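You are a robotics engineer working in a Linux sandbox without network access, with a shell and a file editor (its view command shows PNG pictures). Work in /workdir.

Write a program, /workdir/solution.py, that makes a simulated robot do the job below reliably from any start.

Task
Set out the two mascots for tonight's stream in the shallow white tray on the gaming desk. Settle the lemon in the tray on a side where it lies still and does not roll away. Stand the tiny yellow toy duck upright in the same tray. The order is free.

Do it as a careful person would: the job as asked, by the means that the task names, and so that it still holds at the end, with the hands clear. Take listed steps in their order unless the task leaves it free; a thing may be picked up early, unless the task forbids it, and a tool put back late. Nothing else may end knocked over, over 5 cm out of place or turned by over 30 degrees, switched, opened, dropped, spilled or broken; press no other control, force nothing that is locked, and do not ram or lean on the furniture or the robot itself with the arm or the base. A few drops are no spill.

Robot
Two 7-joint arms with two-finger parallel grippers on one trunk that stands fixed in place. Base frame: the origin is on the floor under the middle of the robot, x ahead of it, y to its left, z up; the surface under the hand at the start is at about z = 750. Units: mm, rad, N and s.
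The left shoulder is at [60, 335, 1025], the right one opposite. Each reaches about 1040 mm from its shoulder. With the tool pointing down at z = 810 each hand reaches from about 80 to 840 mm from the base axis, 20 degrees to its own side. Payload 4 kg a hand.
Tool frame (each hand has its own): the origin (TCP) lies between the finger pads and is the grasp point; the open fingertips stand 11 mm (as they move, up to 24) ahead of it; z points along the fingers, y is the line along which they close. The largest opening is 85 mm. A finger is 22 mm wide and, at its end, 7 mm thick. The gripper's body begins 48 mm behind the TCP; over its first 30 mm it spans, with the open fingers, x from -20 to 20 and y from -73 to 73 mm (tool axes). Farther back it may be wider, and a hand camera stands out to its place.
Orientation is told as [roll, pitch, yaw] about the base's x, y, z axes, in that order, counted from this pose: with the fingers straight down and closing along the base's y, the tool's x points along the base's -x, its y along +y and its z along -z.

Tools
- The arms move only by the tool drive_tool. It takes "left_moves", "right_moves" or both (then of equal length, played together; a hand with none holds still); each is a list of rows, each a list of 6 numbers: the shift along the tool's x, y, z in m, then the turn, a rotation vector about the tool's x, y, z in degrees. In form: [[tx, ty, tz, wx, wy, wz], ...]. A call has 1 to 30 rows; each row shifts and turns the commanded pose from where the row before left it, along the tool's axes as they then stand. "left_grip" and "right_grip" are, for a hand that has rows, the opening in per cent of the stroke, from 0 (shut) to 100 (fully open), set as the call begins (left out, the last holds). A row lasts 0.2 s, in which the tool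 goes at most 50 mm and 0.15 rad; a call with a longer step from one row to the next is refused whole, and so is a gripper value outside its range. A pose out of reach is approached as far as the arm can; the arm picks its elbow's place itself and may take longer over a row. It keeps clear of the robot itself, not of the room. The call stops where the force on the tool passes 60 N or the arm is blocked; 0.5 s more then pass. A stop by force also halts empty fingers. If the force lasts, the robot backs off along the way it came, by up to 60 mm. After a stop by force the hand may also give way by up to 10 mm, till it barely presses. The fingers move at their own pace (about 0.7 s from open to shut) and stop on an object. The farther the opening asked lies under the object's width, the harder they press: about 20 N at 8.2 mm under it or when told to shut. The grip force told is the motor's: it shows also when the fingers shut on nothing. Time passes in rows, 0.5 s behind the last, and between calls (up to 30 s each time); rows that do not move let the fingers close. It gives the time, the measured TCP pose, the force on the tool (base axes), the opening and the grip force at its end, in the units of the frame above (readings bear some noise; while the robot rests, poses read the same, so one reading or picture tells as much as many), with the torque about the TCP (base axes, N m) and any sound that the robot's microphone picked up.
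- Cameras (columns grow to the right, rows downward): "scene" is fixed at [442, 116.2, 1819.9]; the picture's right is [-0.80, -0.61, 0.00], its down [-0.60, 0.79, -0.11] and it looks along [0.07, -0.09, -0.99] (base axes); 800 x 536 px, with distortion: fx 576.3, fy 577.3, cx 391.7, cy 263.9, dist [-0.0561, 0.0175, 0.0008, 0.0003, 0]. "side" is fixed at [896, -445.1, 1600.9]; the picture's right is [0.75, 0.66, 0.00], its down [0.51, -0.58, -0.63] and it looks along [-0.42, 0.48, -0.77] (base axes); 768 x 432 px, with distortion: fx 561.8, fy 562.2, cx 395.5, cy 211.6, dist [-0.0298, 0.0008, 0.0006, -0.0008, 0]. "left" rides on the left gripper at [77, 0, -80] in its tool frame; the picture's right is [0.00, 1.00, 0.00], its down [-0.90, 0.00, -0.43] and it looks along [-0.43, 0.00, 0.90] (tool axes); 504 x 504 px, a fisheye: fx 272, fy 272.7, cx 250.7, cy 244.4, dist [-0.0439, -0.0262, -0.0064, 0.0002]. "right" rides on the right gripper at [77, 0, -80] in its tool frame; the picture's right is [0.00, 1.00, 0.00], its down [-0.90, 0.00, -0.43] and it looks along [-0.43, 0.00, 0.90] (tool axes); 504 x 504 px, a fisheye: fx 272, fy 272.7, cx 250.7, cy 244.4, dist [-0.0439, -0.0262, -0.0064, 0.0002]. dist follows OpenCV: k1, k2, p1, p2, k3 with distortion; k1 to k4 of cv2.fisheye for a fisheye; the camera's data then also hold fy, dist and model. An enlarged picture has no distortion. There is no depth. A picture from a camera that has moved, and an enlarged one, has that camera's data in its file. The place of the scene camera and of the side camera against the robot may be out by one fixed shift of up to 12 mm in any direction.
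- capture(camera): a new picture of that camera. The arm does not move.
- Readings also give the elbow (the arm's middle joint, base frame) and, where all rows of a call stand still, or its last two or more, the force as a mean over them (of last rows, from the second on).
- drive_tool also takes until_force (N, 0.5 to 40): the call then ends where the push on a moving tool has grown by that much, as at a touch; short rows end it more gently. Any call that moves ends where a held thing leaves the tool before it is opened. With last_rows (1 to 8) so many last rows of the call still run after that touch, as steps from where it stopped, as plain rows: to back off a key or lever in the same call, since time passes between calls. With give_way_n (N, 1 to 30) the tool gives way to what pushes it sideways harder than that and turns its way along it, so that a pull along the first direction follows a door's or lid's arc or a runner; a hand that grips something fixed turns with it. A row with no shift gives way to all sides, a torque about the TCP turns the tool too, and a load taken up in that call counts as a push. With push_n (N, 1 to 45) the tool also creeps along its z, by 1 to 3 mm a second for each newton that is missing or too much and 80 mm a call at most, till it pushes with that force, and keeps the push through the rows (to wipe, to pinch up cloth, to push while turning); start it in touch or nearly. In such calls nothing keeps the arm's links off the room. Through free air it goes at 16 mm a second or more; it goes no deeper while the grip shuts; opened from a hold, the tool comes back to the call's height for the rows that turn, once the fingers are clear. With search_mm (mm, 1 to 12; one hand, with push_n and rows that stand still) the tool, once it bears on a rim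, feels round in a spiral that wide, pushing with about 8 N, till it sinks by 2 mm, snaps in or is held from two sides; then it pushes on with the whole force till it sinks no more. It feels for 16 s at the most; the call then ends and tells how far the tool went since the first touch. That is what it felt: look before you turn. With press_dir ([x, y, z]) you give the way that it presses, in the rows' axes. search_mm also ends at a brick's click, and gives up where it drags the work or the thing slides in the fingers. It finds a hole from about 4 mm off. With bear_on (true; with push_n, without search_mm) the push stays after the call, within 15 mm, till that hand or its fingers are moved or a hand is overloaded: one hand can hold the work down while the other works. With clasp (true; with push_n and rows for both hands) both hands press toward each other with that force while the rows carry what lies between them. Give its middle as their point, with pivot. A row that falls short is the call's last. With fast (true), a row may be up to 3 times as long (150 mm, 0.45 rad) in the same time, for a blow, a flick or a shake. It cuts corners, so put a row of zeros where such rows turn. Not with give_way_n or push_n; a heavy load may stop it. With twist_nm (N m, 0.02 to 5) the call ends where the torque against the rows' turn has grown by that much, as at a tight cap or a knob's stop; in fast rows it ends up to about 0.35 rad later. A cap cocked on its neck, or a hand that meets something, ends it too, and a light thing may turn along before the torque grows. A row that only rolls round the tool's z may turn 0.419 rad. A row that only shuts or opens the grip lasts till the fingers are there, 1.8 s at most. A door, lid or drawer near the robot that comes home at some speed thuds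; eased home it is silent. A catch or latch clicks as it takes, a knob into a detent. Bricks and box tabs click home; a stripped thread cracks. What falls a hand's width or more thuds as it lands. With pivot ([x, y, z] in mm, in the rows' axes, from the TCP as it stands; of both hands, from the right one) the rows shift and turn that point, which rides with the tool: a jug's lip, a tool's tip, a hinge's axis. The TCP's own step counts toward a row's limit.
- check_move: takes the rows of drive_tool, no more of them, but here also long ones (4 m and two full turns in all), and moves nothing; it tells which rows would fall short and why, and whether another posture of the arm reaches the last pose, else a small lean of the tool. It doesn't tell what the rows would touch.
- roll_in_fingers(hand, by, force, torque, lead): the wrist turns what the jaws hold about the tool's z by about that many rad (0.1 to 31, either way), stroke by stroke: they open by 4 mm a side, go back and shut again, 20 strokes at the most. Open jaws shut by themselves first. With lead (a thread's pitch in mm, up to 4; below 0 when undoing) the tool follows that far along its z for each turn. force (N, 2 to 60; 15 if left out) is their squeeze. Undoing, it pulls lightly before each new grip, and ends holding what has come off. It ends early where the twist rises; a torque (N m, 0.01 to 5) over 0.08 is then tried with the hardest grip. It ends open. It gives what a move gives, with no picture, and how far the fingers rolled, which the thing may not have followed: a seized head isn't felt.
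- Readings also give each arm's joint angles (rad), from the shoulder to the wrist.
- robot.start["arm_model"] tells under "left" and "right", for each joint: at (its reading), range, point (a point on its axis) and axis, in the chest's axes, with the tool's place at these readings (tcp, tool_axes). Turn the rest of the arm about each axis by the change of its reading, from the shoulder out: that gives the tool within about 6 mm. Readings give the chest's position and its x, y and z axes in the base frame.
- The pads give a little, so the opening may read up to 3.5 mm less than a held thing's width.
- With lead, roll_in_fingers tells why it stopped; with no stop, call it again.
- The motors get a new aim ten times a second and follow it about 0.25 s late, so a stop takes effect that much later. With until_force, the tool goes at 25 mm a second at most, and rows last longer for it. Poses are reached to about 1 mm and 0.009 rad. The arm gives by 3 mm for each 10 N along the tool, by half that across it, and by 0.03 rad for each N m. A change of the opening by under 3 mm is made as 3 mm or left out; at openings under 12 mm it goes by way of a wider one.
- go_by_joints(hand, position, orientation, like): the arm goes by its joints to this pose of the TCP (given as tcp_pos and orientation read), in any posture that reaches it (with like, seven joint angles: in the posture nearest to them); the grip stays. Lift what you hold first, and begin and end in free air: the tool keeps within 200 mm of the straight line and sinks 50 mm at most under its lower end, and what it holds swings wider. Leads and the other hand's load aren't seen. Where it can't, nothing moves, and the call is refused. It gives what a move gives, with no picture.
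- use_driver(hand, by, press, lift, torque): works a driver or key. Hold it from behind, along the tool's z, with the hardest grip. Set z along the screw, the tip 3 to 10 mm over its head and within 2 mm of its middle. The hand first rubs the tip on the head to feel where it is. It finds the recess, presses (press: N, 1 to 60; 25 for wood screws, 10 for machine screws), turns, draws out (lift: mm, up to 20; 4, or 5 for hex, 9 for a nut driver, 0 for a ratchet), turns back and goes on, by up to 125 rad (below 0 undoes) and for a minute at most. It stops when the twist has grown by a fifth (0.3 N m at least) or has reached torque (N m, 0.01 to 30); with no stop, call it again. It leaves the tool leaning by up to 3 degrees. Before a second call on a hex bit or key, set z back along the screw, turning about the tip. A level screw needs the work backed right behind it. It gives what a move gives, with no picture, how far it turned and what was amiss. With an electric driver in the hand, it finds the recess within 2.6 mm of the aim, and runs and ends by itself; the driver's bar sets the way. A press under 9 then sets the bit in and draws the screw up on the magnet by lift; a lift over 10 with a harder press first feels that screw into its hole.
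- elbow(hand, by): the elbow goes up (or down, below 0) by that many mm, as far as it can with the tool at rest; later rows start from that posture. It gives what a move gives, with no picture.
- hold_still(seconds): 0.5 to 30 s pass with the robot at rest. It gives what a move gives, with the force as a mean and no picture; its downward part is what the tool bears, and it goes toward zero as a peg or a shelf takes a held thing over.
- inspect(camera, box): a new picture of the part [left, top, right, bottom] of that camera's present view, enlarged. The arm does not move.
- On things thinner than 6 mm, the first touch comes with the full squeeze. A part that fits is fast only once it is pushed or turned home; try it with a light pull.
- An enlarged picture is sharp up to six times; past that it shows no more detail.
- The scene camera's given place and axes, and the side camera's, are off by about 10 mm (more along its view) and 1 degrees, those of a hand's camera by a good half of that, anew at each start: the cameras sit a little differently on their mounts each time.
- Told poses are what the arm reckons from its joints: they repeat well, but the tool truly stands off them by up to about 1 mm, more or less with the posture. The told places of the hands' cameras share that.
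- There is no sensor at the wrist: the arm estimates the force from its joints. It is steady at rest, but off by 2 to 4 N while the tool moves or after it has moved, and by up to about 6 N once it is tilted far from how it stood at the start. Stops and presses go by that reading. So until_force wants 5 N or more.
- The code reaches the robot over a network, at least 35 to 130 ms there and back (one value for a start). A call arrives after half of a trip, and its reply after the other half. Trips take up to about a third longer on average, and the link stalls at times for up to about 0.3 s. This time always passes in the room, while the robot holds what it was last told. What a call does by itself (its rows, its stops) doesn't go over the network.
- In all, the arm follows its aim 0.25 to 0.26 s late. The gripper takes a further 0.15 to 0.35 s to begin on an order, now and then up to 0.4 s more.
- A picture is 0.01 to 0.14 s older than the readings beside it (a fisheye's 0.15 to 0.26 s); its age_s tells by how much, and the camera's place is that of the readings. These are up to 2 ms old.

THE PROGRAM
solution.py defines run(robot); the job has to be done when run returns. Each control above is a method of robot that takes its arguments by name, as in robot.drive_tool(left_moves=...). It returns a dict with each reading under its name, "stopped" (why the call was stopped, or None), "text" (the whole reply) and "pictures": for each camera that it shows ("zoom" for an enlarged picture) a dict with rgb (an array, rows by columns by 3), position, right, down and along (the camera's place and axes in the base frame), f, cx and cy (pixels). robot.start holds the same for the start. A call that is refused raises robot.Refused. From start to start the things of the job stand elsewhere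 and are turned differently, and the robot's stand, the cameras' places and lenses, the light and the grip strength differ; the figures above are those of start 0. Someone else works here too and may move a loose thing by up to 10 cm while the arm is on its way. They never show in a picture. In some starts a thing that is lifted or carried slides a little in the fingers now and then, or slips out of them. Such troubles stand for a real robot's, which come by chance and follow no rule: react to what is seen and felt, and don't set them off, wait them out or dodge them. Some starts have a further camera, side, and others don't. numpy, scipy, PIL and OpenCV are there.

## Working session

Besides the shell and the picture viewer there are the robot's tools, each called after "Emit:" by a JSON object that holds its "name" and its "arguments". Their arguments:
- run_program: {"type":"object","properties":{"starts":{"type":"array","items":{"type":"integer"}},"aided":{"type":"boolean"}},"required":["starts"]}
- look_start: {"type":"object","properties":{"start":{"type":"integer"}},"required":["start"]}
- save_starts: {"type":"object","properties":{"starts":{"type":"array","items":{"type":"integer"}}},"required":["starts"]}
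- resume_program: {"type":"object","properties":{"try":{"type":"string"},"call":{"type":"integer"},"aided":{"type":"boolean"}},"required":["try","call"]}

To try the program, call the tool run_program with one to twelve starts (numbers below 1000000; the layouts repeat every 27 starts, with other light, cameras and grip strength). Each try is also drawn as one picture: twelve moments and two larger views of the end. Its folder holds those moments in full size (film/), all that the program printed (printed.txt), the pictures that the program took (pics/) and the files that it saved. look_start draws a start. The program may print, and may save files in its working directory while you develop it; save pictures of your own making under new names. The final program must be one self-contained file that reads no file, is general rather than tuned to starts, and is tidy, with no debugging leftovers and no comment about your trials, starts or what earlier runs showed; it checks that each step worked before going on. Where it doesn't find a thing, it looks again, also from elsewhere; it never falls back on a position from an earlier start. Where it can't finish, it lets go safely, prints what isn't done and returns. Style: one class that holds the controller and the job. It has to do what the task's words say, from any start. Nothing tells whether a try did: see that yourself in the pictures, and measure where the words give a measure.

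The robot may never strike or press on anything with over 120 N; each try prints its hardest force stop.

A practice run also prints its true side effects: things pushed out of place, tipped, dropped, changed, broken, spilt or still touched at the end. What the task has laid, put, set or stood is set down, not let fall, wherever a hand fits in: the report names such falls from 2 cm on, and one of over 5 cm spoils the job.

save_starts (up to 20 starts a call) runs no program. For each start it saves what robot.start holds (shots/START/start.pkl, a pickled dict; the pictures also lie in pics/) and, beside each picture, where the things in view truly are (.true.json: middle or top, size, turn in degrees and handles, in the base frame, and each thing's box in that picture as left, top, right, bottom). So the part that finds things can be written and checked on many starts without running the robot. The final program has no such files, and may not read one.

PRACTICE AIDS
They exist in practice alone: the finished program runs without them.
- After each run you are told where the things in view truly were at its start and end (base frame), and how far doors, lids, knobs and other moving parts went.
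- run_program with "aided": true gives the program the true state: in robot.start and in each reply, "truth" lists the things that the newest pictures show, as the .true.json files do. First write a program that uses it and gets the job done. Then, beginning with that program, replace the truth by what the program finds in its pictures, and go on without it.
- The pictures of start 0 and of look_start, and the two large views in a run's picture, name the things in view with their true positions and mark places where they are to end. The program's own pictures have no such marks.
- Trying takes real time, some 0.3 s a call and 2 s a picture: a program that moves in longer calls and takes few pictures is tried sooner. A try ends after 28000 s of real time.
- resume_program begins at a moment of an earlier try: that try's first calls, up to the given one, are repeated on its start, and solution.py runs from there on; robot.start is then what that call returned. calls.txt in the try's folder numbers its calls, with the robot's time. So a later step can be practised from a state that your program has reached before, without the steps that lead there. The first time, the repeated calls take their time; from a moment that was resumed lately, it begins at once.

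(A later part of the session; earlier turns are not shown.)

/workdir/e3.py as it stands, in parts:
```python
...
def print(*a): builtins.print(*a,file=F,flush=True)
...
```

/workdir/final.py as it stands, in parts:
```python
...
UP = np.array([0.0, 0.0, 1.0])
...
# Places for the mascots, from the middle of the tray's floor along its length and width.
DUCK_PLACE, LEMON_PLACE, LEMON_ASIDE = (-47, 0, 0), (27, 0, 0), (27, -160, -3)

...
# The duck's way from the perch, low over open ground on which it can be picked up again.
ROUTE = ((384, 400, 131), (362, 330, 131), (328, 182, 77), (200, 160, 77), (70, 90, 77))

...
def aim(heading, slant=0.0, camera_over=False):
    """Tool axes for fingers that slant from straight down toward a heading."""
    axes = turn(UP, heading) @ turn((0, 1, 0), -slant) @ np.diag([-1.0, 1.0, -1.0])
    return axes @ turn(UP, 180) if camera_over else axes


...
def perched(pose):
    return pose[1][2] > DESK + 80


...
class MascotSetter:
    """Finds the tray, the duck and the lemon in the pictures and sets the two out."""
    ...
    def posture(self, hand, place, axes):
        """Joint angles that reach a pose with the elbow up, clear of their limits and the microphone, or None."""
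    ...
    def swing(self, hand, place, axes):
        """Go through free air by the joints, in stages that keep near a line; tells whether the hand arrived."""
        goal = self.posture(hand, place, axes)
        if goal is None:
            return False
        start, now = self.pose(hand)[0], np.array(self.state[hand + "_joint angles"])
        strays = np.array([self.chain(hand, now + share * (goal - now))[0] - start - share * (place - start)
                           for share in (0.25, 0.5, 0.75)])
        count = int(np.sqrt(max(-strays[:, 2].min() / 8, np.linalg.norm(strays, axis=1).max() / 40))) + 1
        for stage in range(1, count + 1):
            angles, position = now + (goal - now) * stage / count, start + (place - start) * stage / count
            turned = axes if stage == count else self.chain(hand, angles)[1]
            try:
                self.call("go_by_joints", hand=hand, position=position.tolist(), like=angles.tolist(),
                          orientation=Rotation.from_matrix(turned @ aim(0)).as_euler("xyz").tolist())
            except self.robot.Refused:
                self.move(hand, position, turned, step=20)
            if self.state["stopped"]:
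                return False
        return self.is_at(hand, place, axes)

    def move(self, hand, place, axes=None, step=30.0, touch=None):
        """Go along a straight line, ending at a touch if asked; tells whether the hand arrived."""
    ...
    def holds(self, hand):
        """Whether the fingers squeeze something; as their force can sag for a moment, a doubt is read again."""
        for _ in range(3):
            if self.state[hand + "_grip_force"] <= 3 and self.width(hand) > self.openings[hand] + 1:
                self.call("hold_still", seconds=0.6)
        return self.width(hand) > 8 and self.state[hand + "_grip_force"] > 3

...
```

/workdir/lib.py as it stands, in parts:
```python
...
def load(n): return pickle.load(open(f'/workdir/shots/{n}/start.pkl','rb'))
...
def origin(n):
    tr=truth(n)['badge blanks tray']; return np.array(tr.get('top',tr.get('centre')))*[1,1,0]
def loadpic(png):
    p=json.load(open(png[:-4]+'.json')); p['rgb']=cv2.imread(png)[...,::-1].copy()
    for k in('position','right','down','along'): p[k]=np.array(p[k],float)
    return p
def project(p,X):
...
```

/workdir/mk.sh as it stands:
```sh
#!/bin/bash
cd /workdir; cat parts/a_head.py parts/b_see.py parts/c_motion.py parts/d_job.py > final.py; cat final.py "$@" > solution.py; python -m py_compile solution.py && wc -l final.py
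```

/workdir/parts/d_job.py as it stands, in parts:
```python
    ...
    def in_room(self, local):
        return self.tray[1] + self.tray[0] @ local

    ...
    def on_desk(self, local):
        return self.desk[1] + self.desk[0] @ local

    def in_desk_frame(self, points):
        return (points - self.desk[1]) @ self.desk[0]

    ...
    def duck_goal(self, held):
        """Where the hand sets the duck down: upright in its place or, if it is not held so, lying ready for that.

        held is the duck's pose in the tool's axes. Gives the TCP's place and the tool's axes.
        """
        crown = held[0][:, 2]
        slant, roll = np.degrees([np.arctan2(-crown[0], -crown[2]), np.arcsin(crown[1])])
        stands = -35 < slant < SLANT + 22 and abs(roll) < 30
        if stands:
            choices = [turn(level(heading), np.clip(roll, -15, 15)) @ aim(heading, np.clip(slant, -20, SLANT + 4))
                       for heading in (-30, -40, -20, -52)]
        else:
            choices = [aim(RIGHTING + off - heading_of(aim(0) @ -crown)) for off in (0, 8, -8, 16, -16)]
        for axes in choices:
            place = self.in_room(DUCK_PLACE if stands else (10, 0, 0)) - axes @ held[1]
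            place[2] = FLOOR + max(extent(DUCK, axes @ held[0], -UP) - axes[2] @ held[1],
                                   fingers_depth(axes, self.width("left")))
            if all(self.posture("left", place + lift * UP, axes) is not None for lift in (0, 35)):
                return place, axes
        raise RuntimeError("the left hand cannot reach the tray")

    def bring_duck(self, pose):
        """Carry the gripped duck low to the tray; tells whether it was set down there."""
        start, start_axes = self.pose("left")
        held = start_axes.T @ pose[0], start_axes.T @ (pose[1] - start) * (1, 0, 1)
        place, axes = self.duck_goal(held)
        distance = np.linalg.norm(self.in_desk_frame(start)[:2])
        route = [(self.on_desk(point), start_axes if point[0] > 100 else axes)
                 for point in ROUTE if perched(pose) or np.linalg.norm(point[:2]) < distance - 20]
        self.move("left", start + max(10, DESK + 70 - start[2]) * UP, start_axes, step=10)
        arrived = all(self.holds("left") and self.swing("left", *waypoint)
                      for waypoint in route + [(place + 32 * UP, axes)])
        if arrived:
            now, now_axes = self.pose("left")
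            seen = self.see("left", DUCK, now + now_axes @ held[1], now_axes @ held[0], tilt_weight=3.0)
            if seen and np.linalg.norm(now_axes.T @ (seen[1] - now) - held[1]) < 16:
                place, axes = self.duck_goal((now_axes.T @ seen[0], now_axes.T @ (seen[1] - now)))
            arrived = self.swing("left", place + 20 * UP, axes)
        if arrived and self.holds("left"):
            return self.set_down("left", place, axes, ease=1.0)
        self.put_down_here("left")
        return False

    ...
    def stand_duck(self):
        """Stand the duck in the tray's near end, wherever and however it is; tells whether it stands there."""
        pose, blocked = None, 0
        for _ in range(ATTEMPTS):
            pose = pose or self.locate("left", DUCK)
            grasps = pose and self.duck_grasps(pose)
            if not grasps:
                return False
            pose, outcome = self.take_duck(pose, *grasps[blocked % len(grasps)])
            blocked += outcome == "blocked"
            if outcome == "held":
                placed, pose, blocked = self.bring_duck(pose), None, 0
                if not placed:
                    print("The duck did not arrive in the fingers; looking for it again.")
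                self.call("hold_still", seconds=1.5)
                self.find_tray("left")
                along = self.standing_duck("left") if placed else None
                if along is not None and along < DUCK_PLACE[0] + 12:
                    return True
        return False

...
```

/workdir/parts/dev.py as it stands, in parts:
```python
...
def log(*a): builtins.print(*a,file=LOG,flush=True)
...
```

```bash
cd /workdir && cat > t16.py <<'EOF'
import glob,re,sys,numpy as np
rows=[]
for f in sorted(glob.glob('runs/*/log.txt')):
    run=int(f.split('/')[1][:3])
    if run<int(sys.argv[1]): continue
    L=open(f).read().split('\n'); tray=None; i=0
    while i<len(L):
        l=L[i]
        m=re.search(r'find_tray => \(array\(\[\s*([-\d.]+),\s*([-\d.]+)',l)
        if m: tray=np.array([float(m[1]),float(m[2]),750])
        if l.strip()=='bring_duck':
            def P(l):
                m=re.match(r'\s*\. (\d+) (..) l t(\d+) \[([^\]]*)\].* w ([\d.]+) ([\d.]+)',l)
                return m and (int(m[3]),np.array([float(x) for x in m[4].split()]),float(m[5]),float(m[6]),'left the tool' in l)
            j=i-1
            while not P(L[j]): j-=1
            t0,p0,w0,f0,_=P(L[j]); d=0; last=p0; k=0; out=None; pw=w0
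            j=i+1
            while j<len(L) and 'bring_duck =>' not in L[j]:
                p=P(L[j])
                if p:
                    k+=1; d+=np.linalg.norm(p[1]-last); last=p[1]; t=p[0]
                    if p[4] or p[2]<8: out='SLIP move %d'%k; break
                    if p[2]>pw+8: break
                j+=1
            print(f.split('/')[1], 'from',(p0-tray).round(),'w %.0f f %.0f'%(w0,f0),'t %d dist %.0f'%(t-t0,d),'at',(last-tray).round(),out or '')
        i+=1
EOF
python t16.py 5 > v/slips.txt; wc -l v/slips.txt; grep -c SLIP v/slips.txt; grep SLIP v/slips.txt
```

```text
215 v/slips.txt
30
009_start13 from [400. 408. 125.] w 17 f 39 t 3 dist 162 at [353. 262. 138.] SLIP move 2
009_start13 from [-12.  23.  26.] w 20 f 39 t 2 dist 49 at [-27.  35.  71.] SLIP move 1
009_start13 from [-3. 12. 27.] w 20 f 38 t 3 dist 73 at [12. -3. 61.] SLIP move 2
009_start13 from [-3. 17. 27.] w 20 f 39 t 5 dist 78 at [12. -2. 60.] SLIP move 3
009_start13 from [10. -5. 27.] w 20 f 39 t 3 dist 63 at [13. -3. 60.] SLIP move 2
009_start13 from [-39.  27.  27.] w 20 f 39 t 9 dist 118 at [16. -3. 50.] SLIP move 3
009_start13 from [ 66. -16.  38.] w 17 f 39 t 1 dist 21 at [ 65. -16.  59.] SLIP move 1
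009_start13 from [ 46. -13.  27.] w 27 f 39 t 9 dist 67 at [30. -4. 67.] SLIP move 2
015_start13 from [17.  7. 26.] w 20 f 39 t 5 dist 146 at [-33.  77.  37.] SLIP move 2
015_start13 from [-46.  29.  35.] w 21 f 39 t 2 dist 44 at [-45.  29.  78.] SLIP move 1
015_start13 from [-57.  22.  39.] w 18 f 38 t 10 dist 101 at [ 2.  6. 70.] SLIP move 2
015_start13 from [60. -0. 27.] w 26 f 39 t 10 dist 95 at [16. -3. 61.] SLIP move 2
015_start13 from [ 48. -39.  38.] w 17 f 39 t 5 dist 75 at [ 19. -13.  71.] SLIP move 2
015_start13 from [-85. -50.  24.] w 20 f 38 t 8 dist 132 at [-14. -18.  64.] SLIP move 2
016_start13 from [ 26. -29.  27.] w 20 f 39 t 6 dist 55 at [ 19. -21.  65.] SLIP move 2
016_start13 from [18. 11. 26.] w 20 f 39 t 10 dist 123 at [-23.  18.  65.] SLIP move 5
016_start4 from [22.  9. 26.] w 20 f 28 t 8 dist 113 at [-15.  34.  55.] SLIP move 4
016_start4 from [-18.  13.  27.] w 20 f 29 t 4 dist 44 at [-17.  13.  69.] SLIP move 2
016_start4 from [-45.  -2.  27.] w 20 f 29 t 17 dist 110 at [ 6. -6. 48.] SLIP move 3
016_start8 from [17. 11. 27.] w 20 f 24 t 10 dist 101 at [-40.   9.  64.] SLIP move 4
016_start8 from [17.  9. 27.] w 20 f 24 t 1 dist 43 at [17.  8. 70.] SLIP move 1
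016_start8 from [364. 302.  24.] w 20 f 24 t 4 dist 49 at [363. 298.  70.] SLIP move 2
019_start20 from [395. 339.  24.] w 28 f 39 t 15 dist 528 at [ 98. 102.  81.] SLIP move 5
019_start21 from [-15. -20.  28.] w 20 f 32 t 6 dist 67 at [ 3. -5. 62.] SLIP move 2
019_start21 from [15.  7. 27.] w 20 f 32 t 6 dist 82 at [-23.   8.  62.] SLIP move 3
019_start21 from [18. 11. 26.] w 20 f 32 t 3 dist 50 at [11.  9. 68.] SLIP move 2
021_start100 from [354. 453. 125.] w 20 f 36 t 14 dist 723 at [-41.   6.  63.] SLIP move 8
021_start107 from [392. 451. 125.] w 18 f 22 t 13 dist 706 at [-33.  11.  65.] SLIP move 8
023_start44 from [411. 381. 126.] w 17 f 37 t 13 dist 706 at [-51.   2.  62.] SLIP move 8
023_start47 from [388. 377. 125.] w 18 f 33 t 12 dist 678 at [-36.   9.  63.] SLIP move 8
```

```bash
cd /workdir && cat t15.py | head -60; cat > t17.py <<'EOF'
import numpy as np, lib, final as F
np.set_printoptions(precision=1,suppress=True,linewidth=200)
class R:
    start=lib.load(0)
m=F.MascotSetter(R)
for tx,ty in ((290,-110),(290,-210),(390,-110),(390,-210)):
    m.tray=m.desk=(np.eye(3),np.array([tx,ty,753.]))
    print('tray',tx,ty)
    for h in (10,0,-15,-30,-45,-60):
        q=m.posture('left',m.in_room((42,0,26)),F.aim(h,35))
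        print('  place',h,q)
    for pt in ((200,160,66),(118,120,66),(95,85,48)):
        print('  ',pt,[(h,None if (q:=m.posture('left',m.on_desk(pt),F.aim(h,35))) is None else round(q[5],1)) for h in (44,34,0,-30,-45)])
EOF
python t17.py
```

```text
# arm clearance along logged joint paths
import sys,pickle,glob
from final import *
class R: pass
def segd(P,a,b):
    a,b=np.array(a,float),np.array(b,float); t=np.clip((P-a)@(b-a)/((b-a)@(b-a)),0,1); return np.linalg.norm(P-a-t[:,None]*(b-a),axis=1)
def boxd(P,x,y,hx,hy,yaw,lo,hi):
    l=(P-(x,y,(lo+hi)/2))@turn(UP,yaw); d=np.abs(l)-(hx,hy,(hi-lo)/2); return np.linalg.norm(np.maximum(d,0),axis=1)+np.minimum(d.max(1),0)
OBS={'mic':lambda P:np.minimum(segd(P,(88,515,750),(88,515,1080))-20,segd(P,(20,553,1100),(160,475,1085))-48),'cable':lambda P:segd(P,(200,456,1000),(200,456,1060))-8,
 'lid':lambda P:boxd(P,425,18,18,193,0,774,1040),'speaker':lambda P:boxd(P,493,507,100,95,28,920,1200),'jar':lambda P:segd(P,(18,390,750),(18,390,817))-35,
 'mixer':lambda P:boxd(P,235,375,75,95,8,700,814),'laptop':lambda P:boxd(P,275,18,138,193,0,700,776),'pad':lambda P:boxd(P,18,248,97,85,-4,700,777),'midi':lambda P:boxd(P,222,-380,88,185,0,700,800)}
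def body(m,h,q,w=30):
    t,ax,P,_=m.chain(h,q); H=t+hand_points(w)[::3]@ax.T; s=np.linspace(0,1,9)[:,None]
    A=np.r_[P[5]+s*(t-140*ax[:,2]-P[5]),P[5]+s*(P[3]-P[5]),P[3]+s*(P[1]-P[3])]
    return np.r_[H,A],np.r_[np.zeros(len(H)),[48]*18,[60]*9],t
def check(d,verbose=False):
    L=pickle.load(open(d+'/log.pkl','rb')); r=R(); r.start=dict(L['start'],pictures={}); m=MascotSetter(r)
    o=[np.array(t.get('top',t.get('centre'))) for t in r.start['truth'] if t['name']=='badge blanks tray'] if r.start.get('truth') else []
    o=(o[0] if o else L['tray'][1])*(1,1,0); worst={}; sag=(0,0)
    last={h:np.array(r.start[h+'_joint angles']) for h in('left','right')}
    for n,c,ql,qr in L['Q']:
        for h,q in(('left',ql),('right',qr)):
            if np.abs(q-last[h]).max()<0.01: continue
            T=[]
            for s in np.linspace(0,1,7) if c=='go_by_joints' else [1]:
                P,rad,t=body(m,h,last[h]+s*(q-last[h])); T.append(t)
                for k,f in OBS.items():
                    v=(f(P-o)-rad).min()
                    if v<worst.get(k,(999,))[0]: worst[k]=(round(v),n)
            if c=='go_by_joints':
                T=np.array(T); g=(T[0,2]+np.linspace(0,1,7)*(T[-1,2]-T[0,2])-T[:,2]).max(); sag=max(sag,(round(g),n))
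            last[h]=q
    print(d[5:],'sag',sag,' '.join('%s %d@%d'%(k,*v) for k,v in worst.items() if v[0]<45))
if __name__=='__main__':
    for d in sys.argv[1:]: check(d)
tray 290 -110
  place 10 [ 1.2  0.9 -0.3  1.7  1.1  0.9  0.7]
  place 0 [ 1.2  0.8 -0.3  1.8  1.3  0.8  0.7]
  place -15 [ 1.1  0.8 -0.3  2.   1.6  0.7  0.7]
  place -30 [ 1.   0.8 -0.3  2.1  2.   0.6  0.6]
  place -45 [ 0.9  0.8 -0.3  2.2  2.4  0.5  0.5]
  place -60 [ 0.8  0.8 -0.3  2.2  2.8  0.4  0.5]
   (200, 160, 66) [(44, np.float64(1.1)), (34, np.float64(1.0)), (0, np.float64(0.6)), (-30, np.float64(0.4)), (-45, np.float64(0.3))]
   (118, 120, 66) [(44, np.float64(1.1)), (34, np.float64(1.0)), (0, np.float64(0.7)), (-30, np.float64(0.5)), (-45, np.float64(0.4))]
   (95, 85, 48) [(44, np.float64(1.2)), (34, np.float64(1.1)), (0, np.float64(0.8)), (-30, np.float64(0.6)), (-45, np.float64(0.5))]
tray 290 -210
  place 10 [ 1.3  1.  -0.2  1.3  1.   1.1  1. ]
  place 0 [ 1.3  1.  -0.2  1.5  1.1  0.9  1. ]
  place -15 [ 1.2  0.9 -0.3  1.6  1.3  0.8  1. ]
  place -30 [ 1.1  0.9 -0.3  1.8  1.6  0.6  1. ]
  place -45 [ 1.   0.8 -0.3  1.9  1.9  0.4  0.9]
  place -60 [ 0.9  0.8 -0.3  1.9  2.3  0.3  0.8]
   (200, 160, 66) [(44, np.float64(1.2)), (34, np.float64(1.1)), (0, np.float64(0.7)), (-30, np.float64(0.4)), (-45, np.float64(0.2))]
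   (118, 120, 66) [(44, np.float64(1.3)), (34, np.float64(1.2)), (0, np.float64(0.8)), (-30, np.float64(0.5)), (-45, np.float64(0.3))]
   (95, 85, 48) [(44, np.float64(1.3)), (34, np.float64(1.2)), (0, np.float64(0.8)), (-30, np.float64(0.5)), (-45, np.float64(0.4))]
tray 390 -110
  place 10 [ 1.   0.9 -0.3  1.6  1.2  0.9  0.9]
  place 0 [ 1.   0.9 -0.3  1.7  1.3  0.8  0.9]
  place -15 [ 0.9  0.8 -0.3  1.9  1.6  0.6  0.9]
  place -30 [ 0.8  0.8 -0.3  2.   2.   0.5  0.8]
  place -45 [ 0.7  0.8 -0.3  2.   2.4  0.4  0.7]
  place -60 [ 0.4  0.8 -0.5  2.   2.5  0.3  1. ]
   (200, 160, 66) [(44, np.float64(1.1)), (34, np.float64(1.0)), (0, np.float64(0.5)), (-30, np.float64(0.2)), (-45, np.float64(0.1))]
   (118, 120, 66) [(44, np.float64(1.1)), (34, np.float64(1.0)), (0, np.float64(0.6)), (-30, np.float64(0.3)), (-45, np.float64(0.2))]
   (95, 85, 48) [(44, np.float64(1.2)), (34, np.float64(1.0)), (0, np.float64(0.7)), (-30, np.float64(0.4)), (-45, np.float64(0.3))]
tray 390 -210
  place 10 [ 1.1  1.1 -0.2  1.2  1.   1.   1.1]
  place 0 [ 1.1  1.  -0.2  1.4  1.1  0.9  1.2]
  place -15 [ 1.   0.9 -0.2  1.5  1.3  0.7  1.2]
  place -30 [ 1.   0.9 -0.3  1.7  1.5  0.5  1.2]
  place -45 [ 0.9  0.9 -0.3  1.7  1.8  0.3  1.2]
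  place -60 [ 0.8  0.9 -0.3  1.7  2.2  0.1  1.2]
   (200, 160, 66) [(44, np.float64(1.3)), (34, np.float64(1.1)), (0, np.float64(0.7)), (-30, np.float64(0.2)), (-45, np.float64(0.1))]
   (118, 120, 66) [(44, np.float64(1.3)), (34, np.float64(1.2)), (0, np.float64(0.7)), (-30, np.float64(0.4)), (-45, np.float64(0.2))]
   (95, 85, 48) [(44, np.float64(1.4)), (34, np.float64(1.2)), (0, np.float64(0.8)), (-30, np.float64(0.4)), (-45, np.float64(0.2))]
```

```bash
cd /workdir && cat > t18.py <<'EOF'
import lib, numpy as np, cv2, glob
n=0; o=lib.origin(n)
out=[]
for cam in('scene','side'):
    p=lib.loadpic(glob.glob(f'shots/{n}/pics/*{cam}.png')[0])
    im=cv2.resize(p['rgb'][...,::-1],None,fx=3,fy=3,interpolation=cv2.INTER_CUBIC)
    im=np.clip((im/255.)**0.6*255,0,255).astype(np.uint8)
    R=np.array([(384,400,849),(362,330,750),(328,182,774),(200,160,774),(118,120,750),(95,85,750),(45,0,753)])+o
    px=(lib.project(p,R)*3).astype(np.int32); cv2.polylines(im,[px],False,(0,255,0),1)
    lo=np.maximum(px.min(0)-220,0); hi=px.max(0)+220
    c=im[lo[1]:hi[1],lo[0]:hi[0]]; out.append(cv2.resize(c,(int(c.shape[1]*700/c.shape[0]),700)))
cv2.imwrite('v/route.png',np.hstack(out))
EOF
python t18.py
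```

```text
(no output)
```

View /workdir/v/route.png

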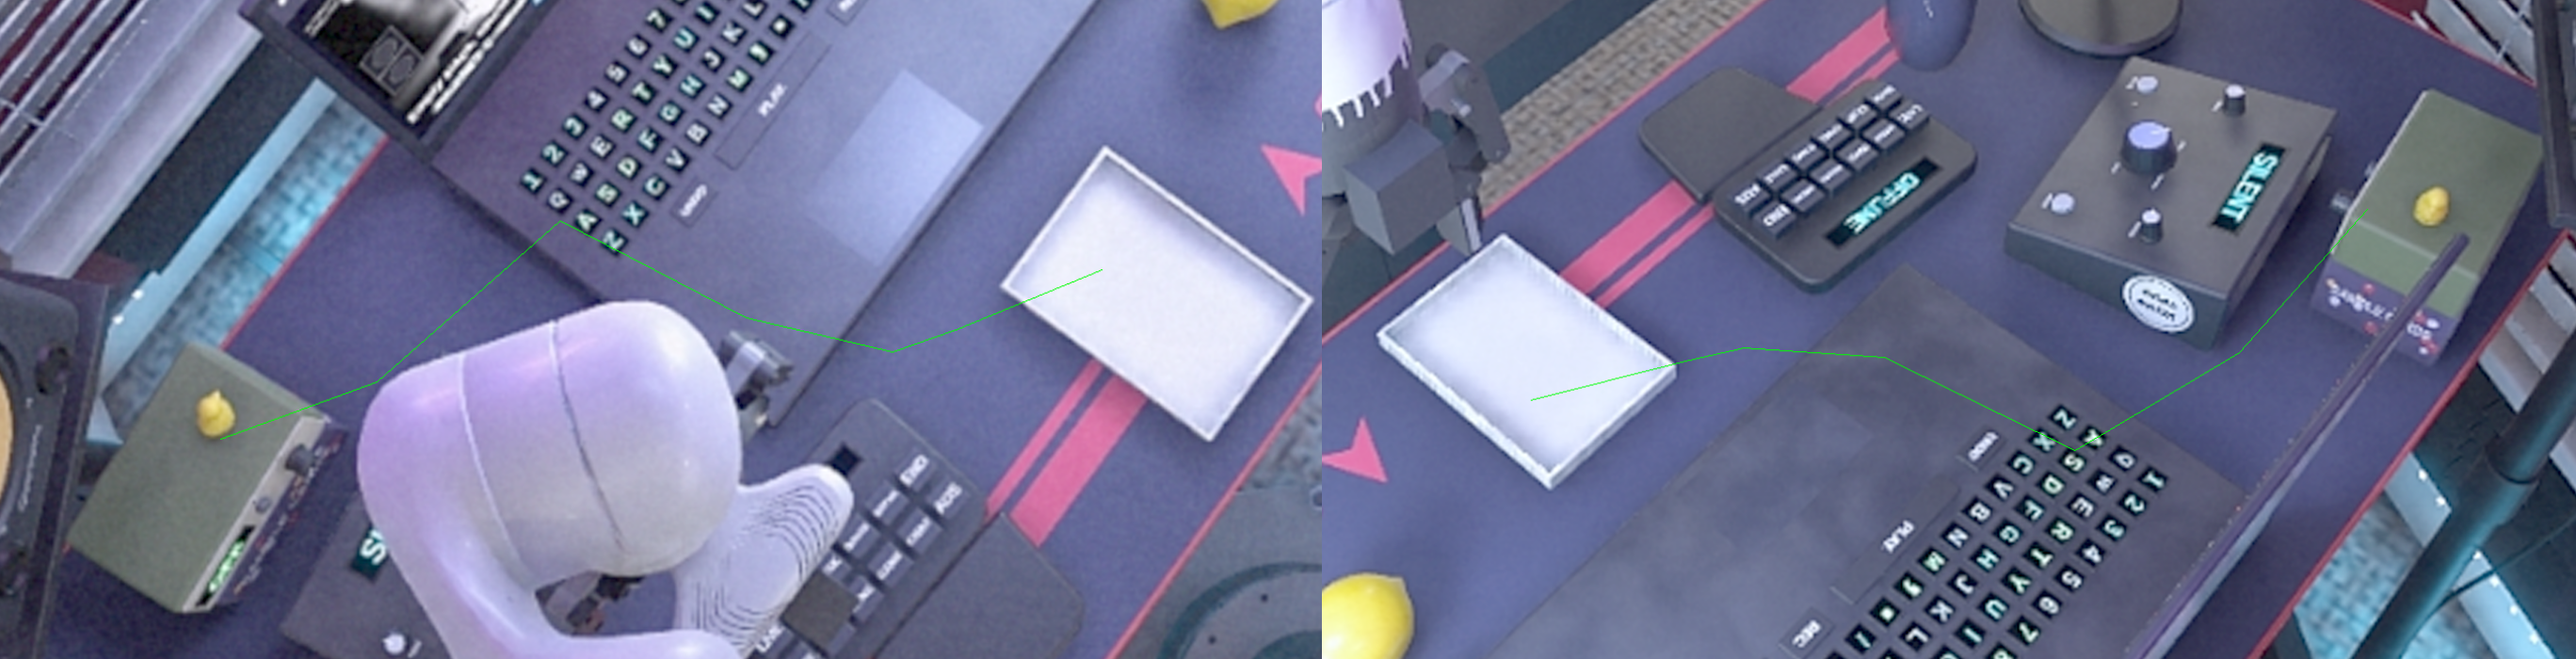

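```bash
cd /workdir && cp -r parts parts_v4 && python - <<'EOF'
p='parts/a_head.py'; s=open(p).read()
s=s.replace('''DUCK_PLACE, LEMON_PLACE, LEMON_ASIDE = (-47, 0, 0), (27, 0, 0), (27, -160, -3)''',
'''# The duck, which bounces far, goes to the end that is away from the desk's edge.
DUCK_PLACE, LEMON_PLACE, LEMON_ASIDE = (46, 0, 0), (-28, 0, 0), (27, -160, -3)''')
s=s.replace('''ROUTE = ((384, 400, 131), (362, 330, 131), (328, 182, 77), (200, 160, 77), (70, 90, 77))''',
'''OFF_PERCH = ((384, 400, 131), (362, 330, 131))
ROUTE = ((328, 182, 63), (200, 160, 63), (116, 118, 63), (92, 82, 45))''')
open(p,'w').write(s)
p='parts/c_motion.py'; s=open(p).read()
s=s.replace("-strays[:, 2].min() / 8, np.linalg.norm(strays, axis=1).max() / 40","-strays[:, 2].min() / 5, np.linalg.norm(strays, axis=1).max() / 30")
open(p,'w').write(s)
p='parts/d_job.py'; s=open(p).read()
s=s.replace("for heading in (-30, -40, -20, -52)]","for heading in (-20, -32, -8, -45)]")
s=s.replace("for lift in (0, 35)):","for lift in (0, 20)):")
old=s[s.index('        distance = np.linalg.norm(self.in_desk_frame(start)[:2])'):s.index('        if arrived:\n            now, now_axes')]
new='''        distance = np.linalg.norm(self.in_desk_frame(start)[:2])
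        points = OFF_PERCH + ROUTE if perched(pose) else [p for p in ROUTE if np.hypot(*p[:2]) < distance - 20]
        route = [(self.on_desk(point), start_axes if point[0] > 150 else axes) for point in points]
        route.append((place + 19 * UP, axes))
        self.move("left", start + max(10, route[0][0][2] - start[2]) * UP, start_axes, step=10)
        arrived = all(self.holds("left") and self.swing("left", *waypoint) for waypoint in route)
'''
s=s.replace(old,new)
s=s.replace('arrived = self.swing("left", place + 20 * UP, axes)','arrived = self.swing("left", place + 14 * UP, axes)')
s=s.replace("along < DUCK_PLACE[0] + 12","along > DUCK_PLACE[0] - 11")
s=s.replace("Stand the duck in the tray's near end","Stand the duck in the tray's far end")
open(p,'w').write(s)
EOF
./mk.sh parts/dev.py; grep -n "def bring_duck" -A24 final.py
```

```text
989 final.py
832:    def bring_duck(self, pose):
833-        """Carry the gripped duck low to the tray; tells whether it was set down there."""
834-        start, start_axes = self.pose("left")
835-        held = start_axes.T @ pose[0], start_axes.T @ (pose[1] - start) * (1, 0, 1)
836-        place, axes = self.duck_goal(held)
837-        distance = np.linalg.norm(self.in_desk_frame(start)[:2])
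838-        points = OFF_PERCH + ROUTE if perched(pose) else [p for p in ROUTE if np.hypot(*p[:2]) < distance - 20]
839-        route = [(self.on_desk(point), start_axes if point[0] > 150 else axes) for point in points]
840-        route.append((place + 19 * UP, axes))
841-        self.move("left", start + max(10, route[0][0][2] - start[2]) * UP, start_axes, step=10)
842-        arrived = all(self.holds("left") and self.swing("left", *waypoint) for waypoint in route)
843-        if arrived:
844-            now, now_axes = self.pose("left")
845-            seen = self.see("left", DUCK, now + now_axes @ held[1], now_axes @ held[0], tilt_weight=3.0)
846-            if seen and np.linalg.norm(now_axes.T @ (seen[1] - now) - held[1]) < 16:
847-                place, axes = self.duck_goal((now_axes.T @ seen[0], now_axes.T @ (seen[1] - now)))
848-            arrived = self.swing("left", place + 14 * UP, axes)
849-        if arrived and self.holds("left"):
850-            return self.set_down("left", place, axes, ease=1.0)
851-        self.put_down_here("left")
852-        return False
853-
854-    def standing_duck(self, hand):
855-        """How far along the tray the duck stands upright in it, seen by a hand over the tray, or None."""
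856-        pose = self.see(hand, DUCK, self.in_room(DUCK_PLACE) + 8 * UP)
```

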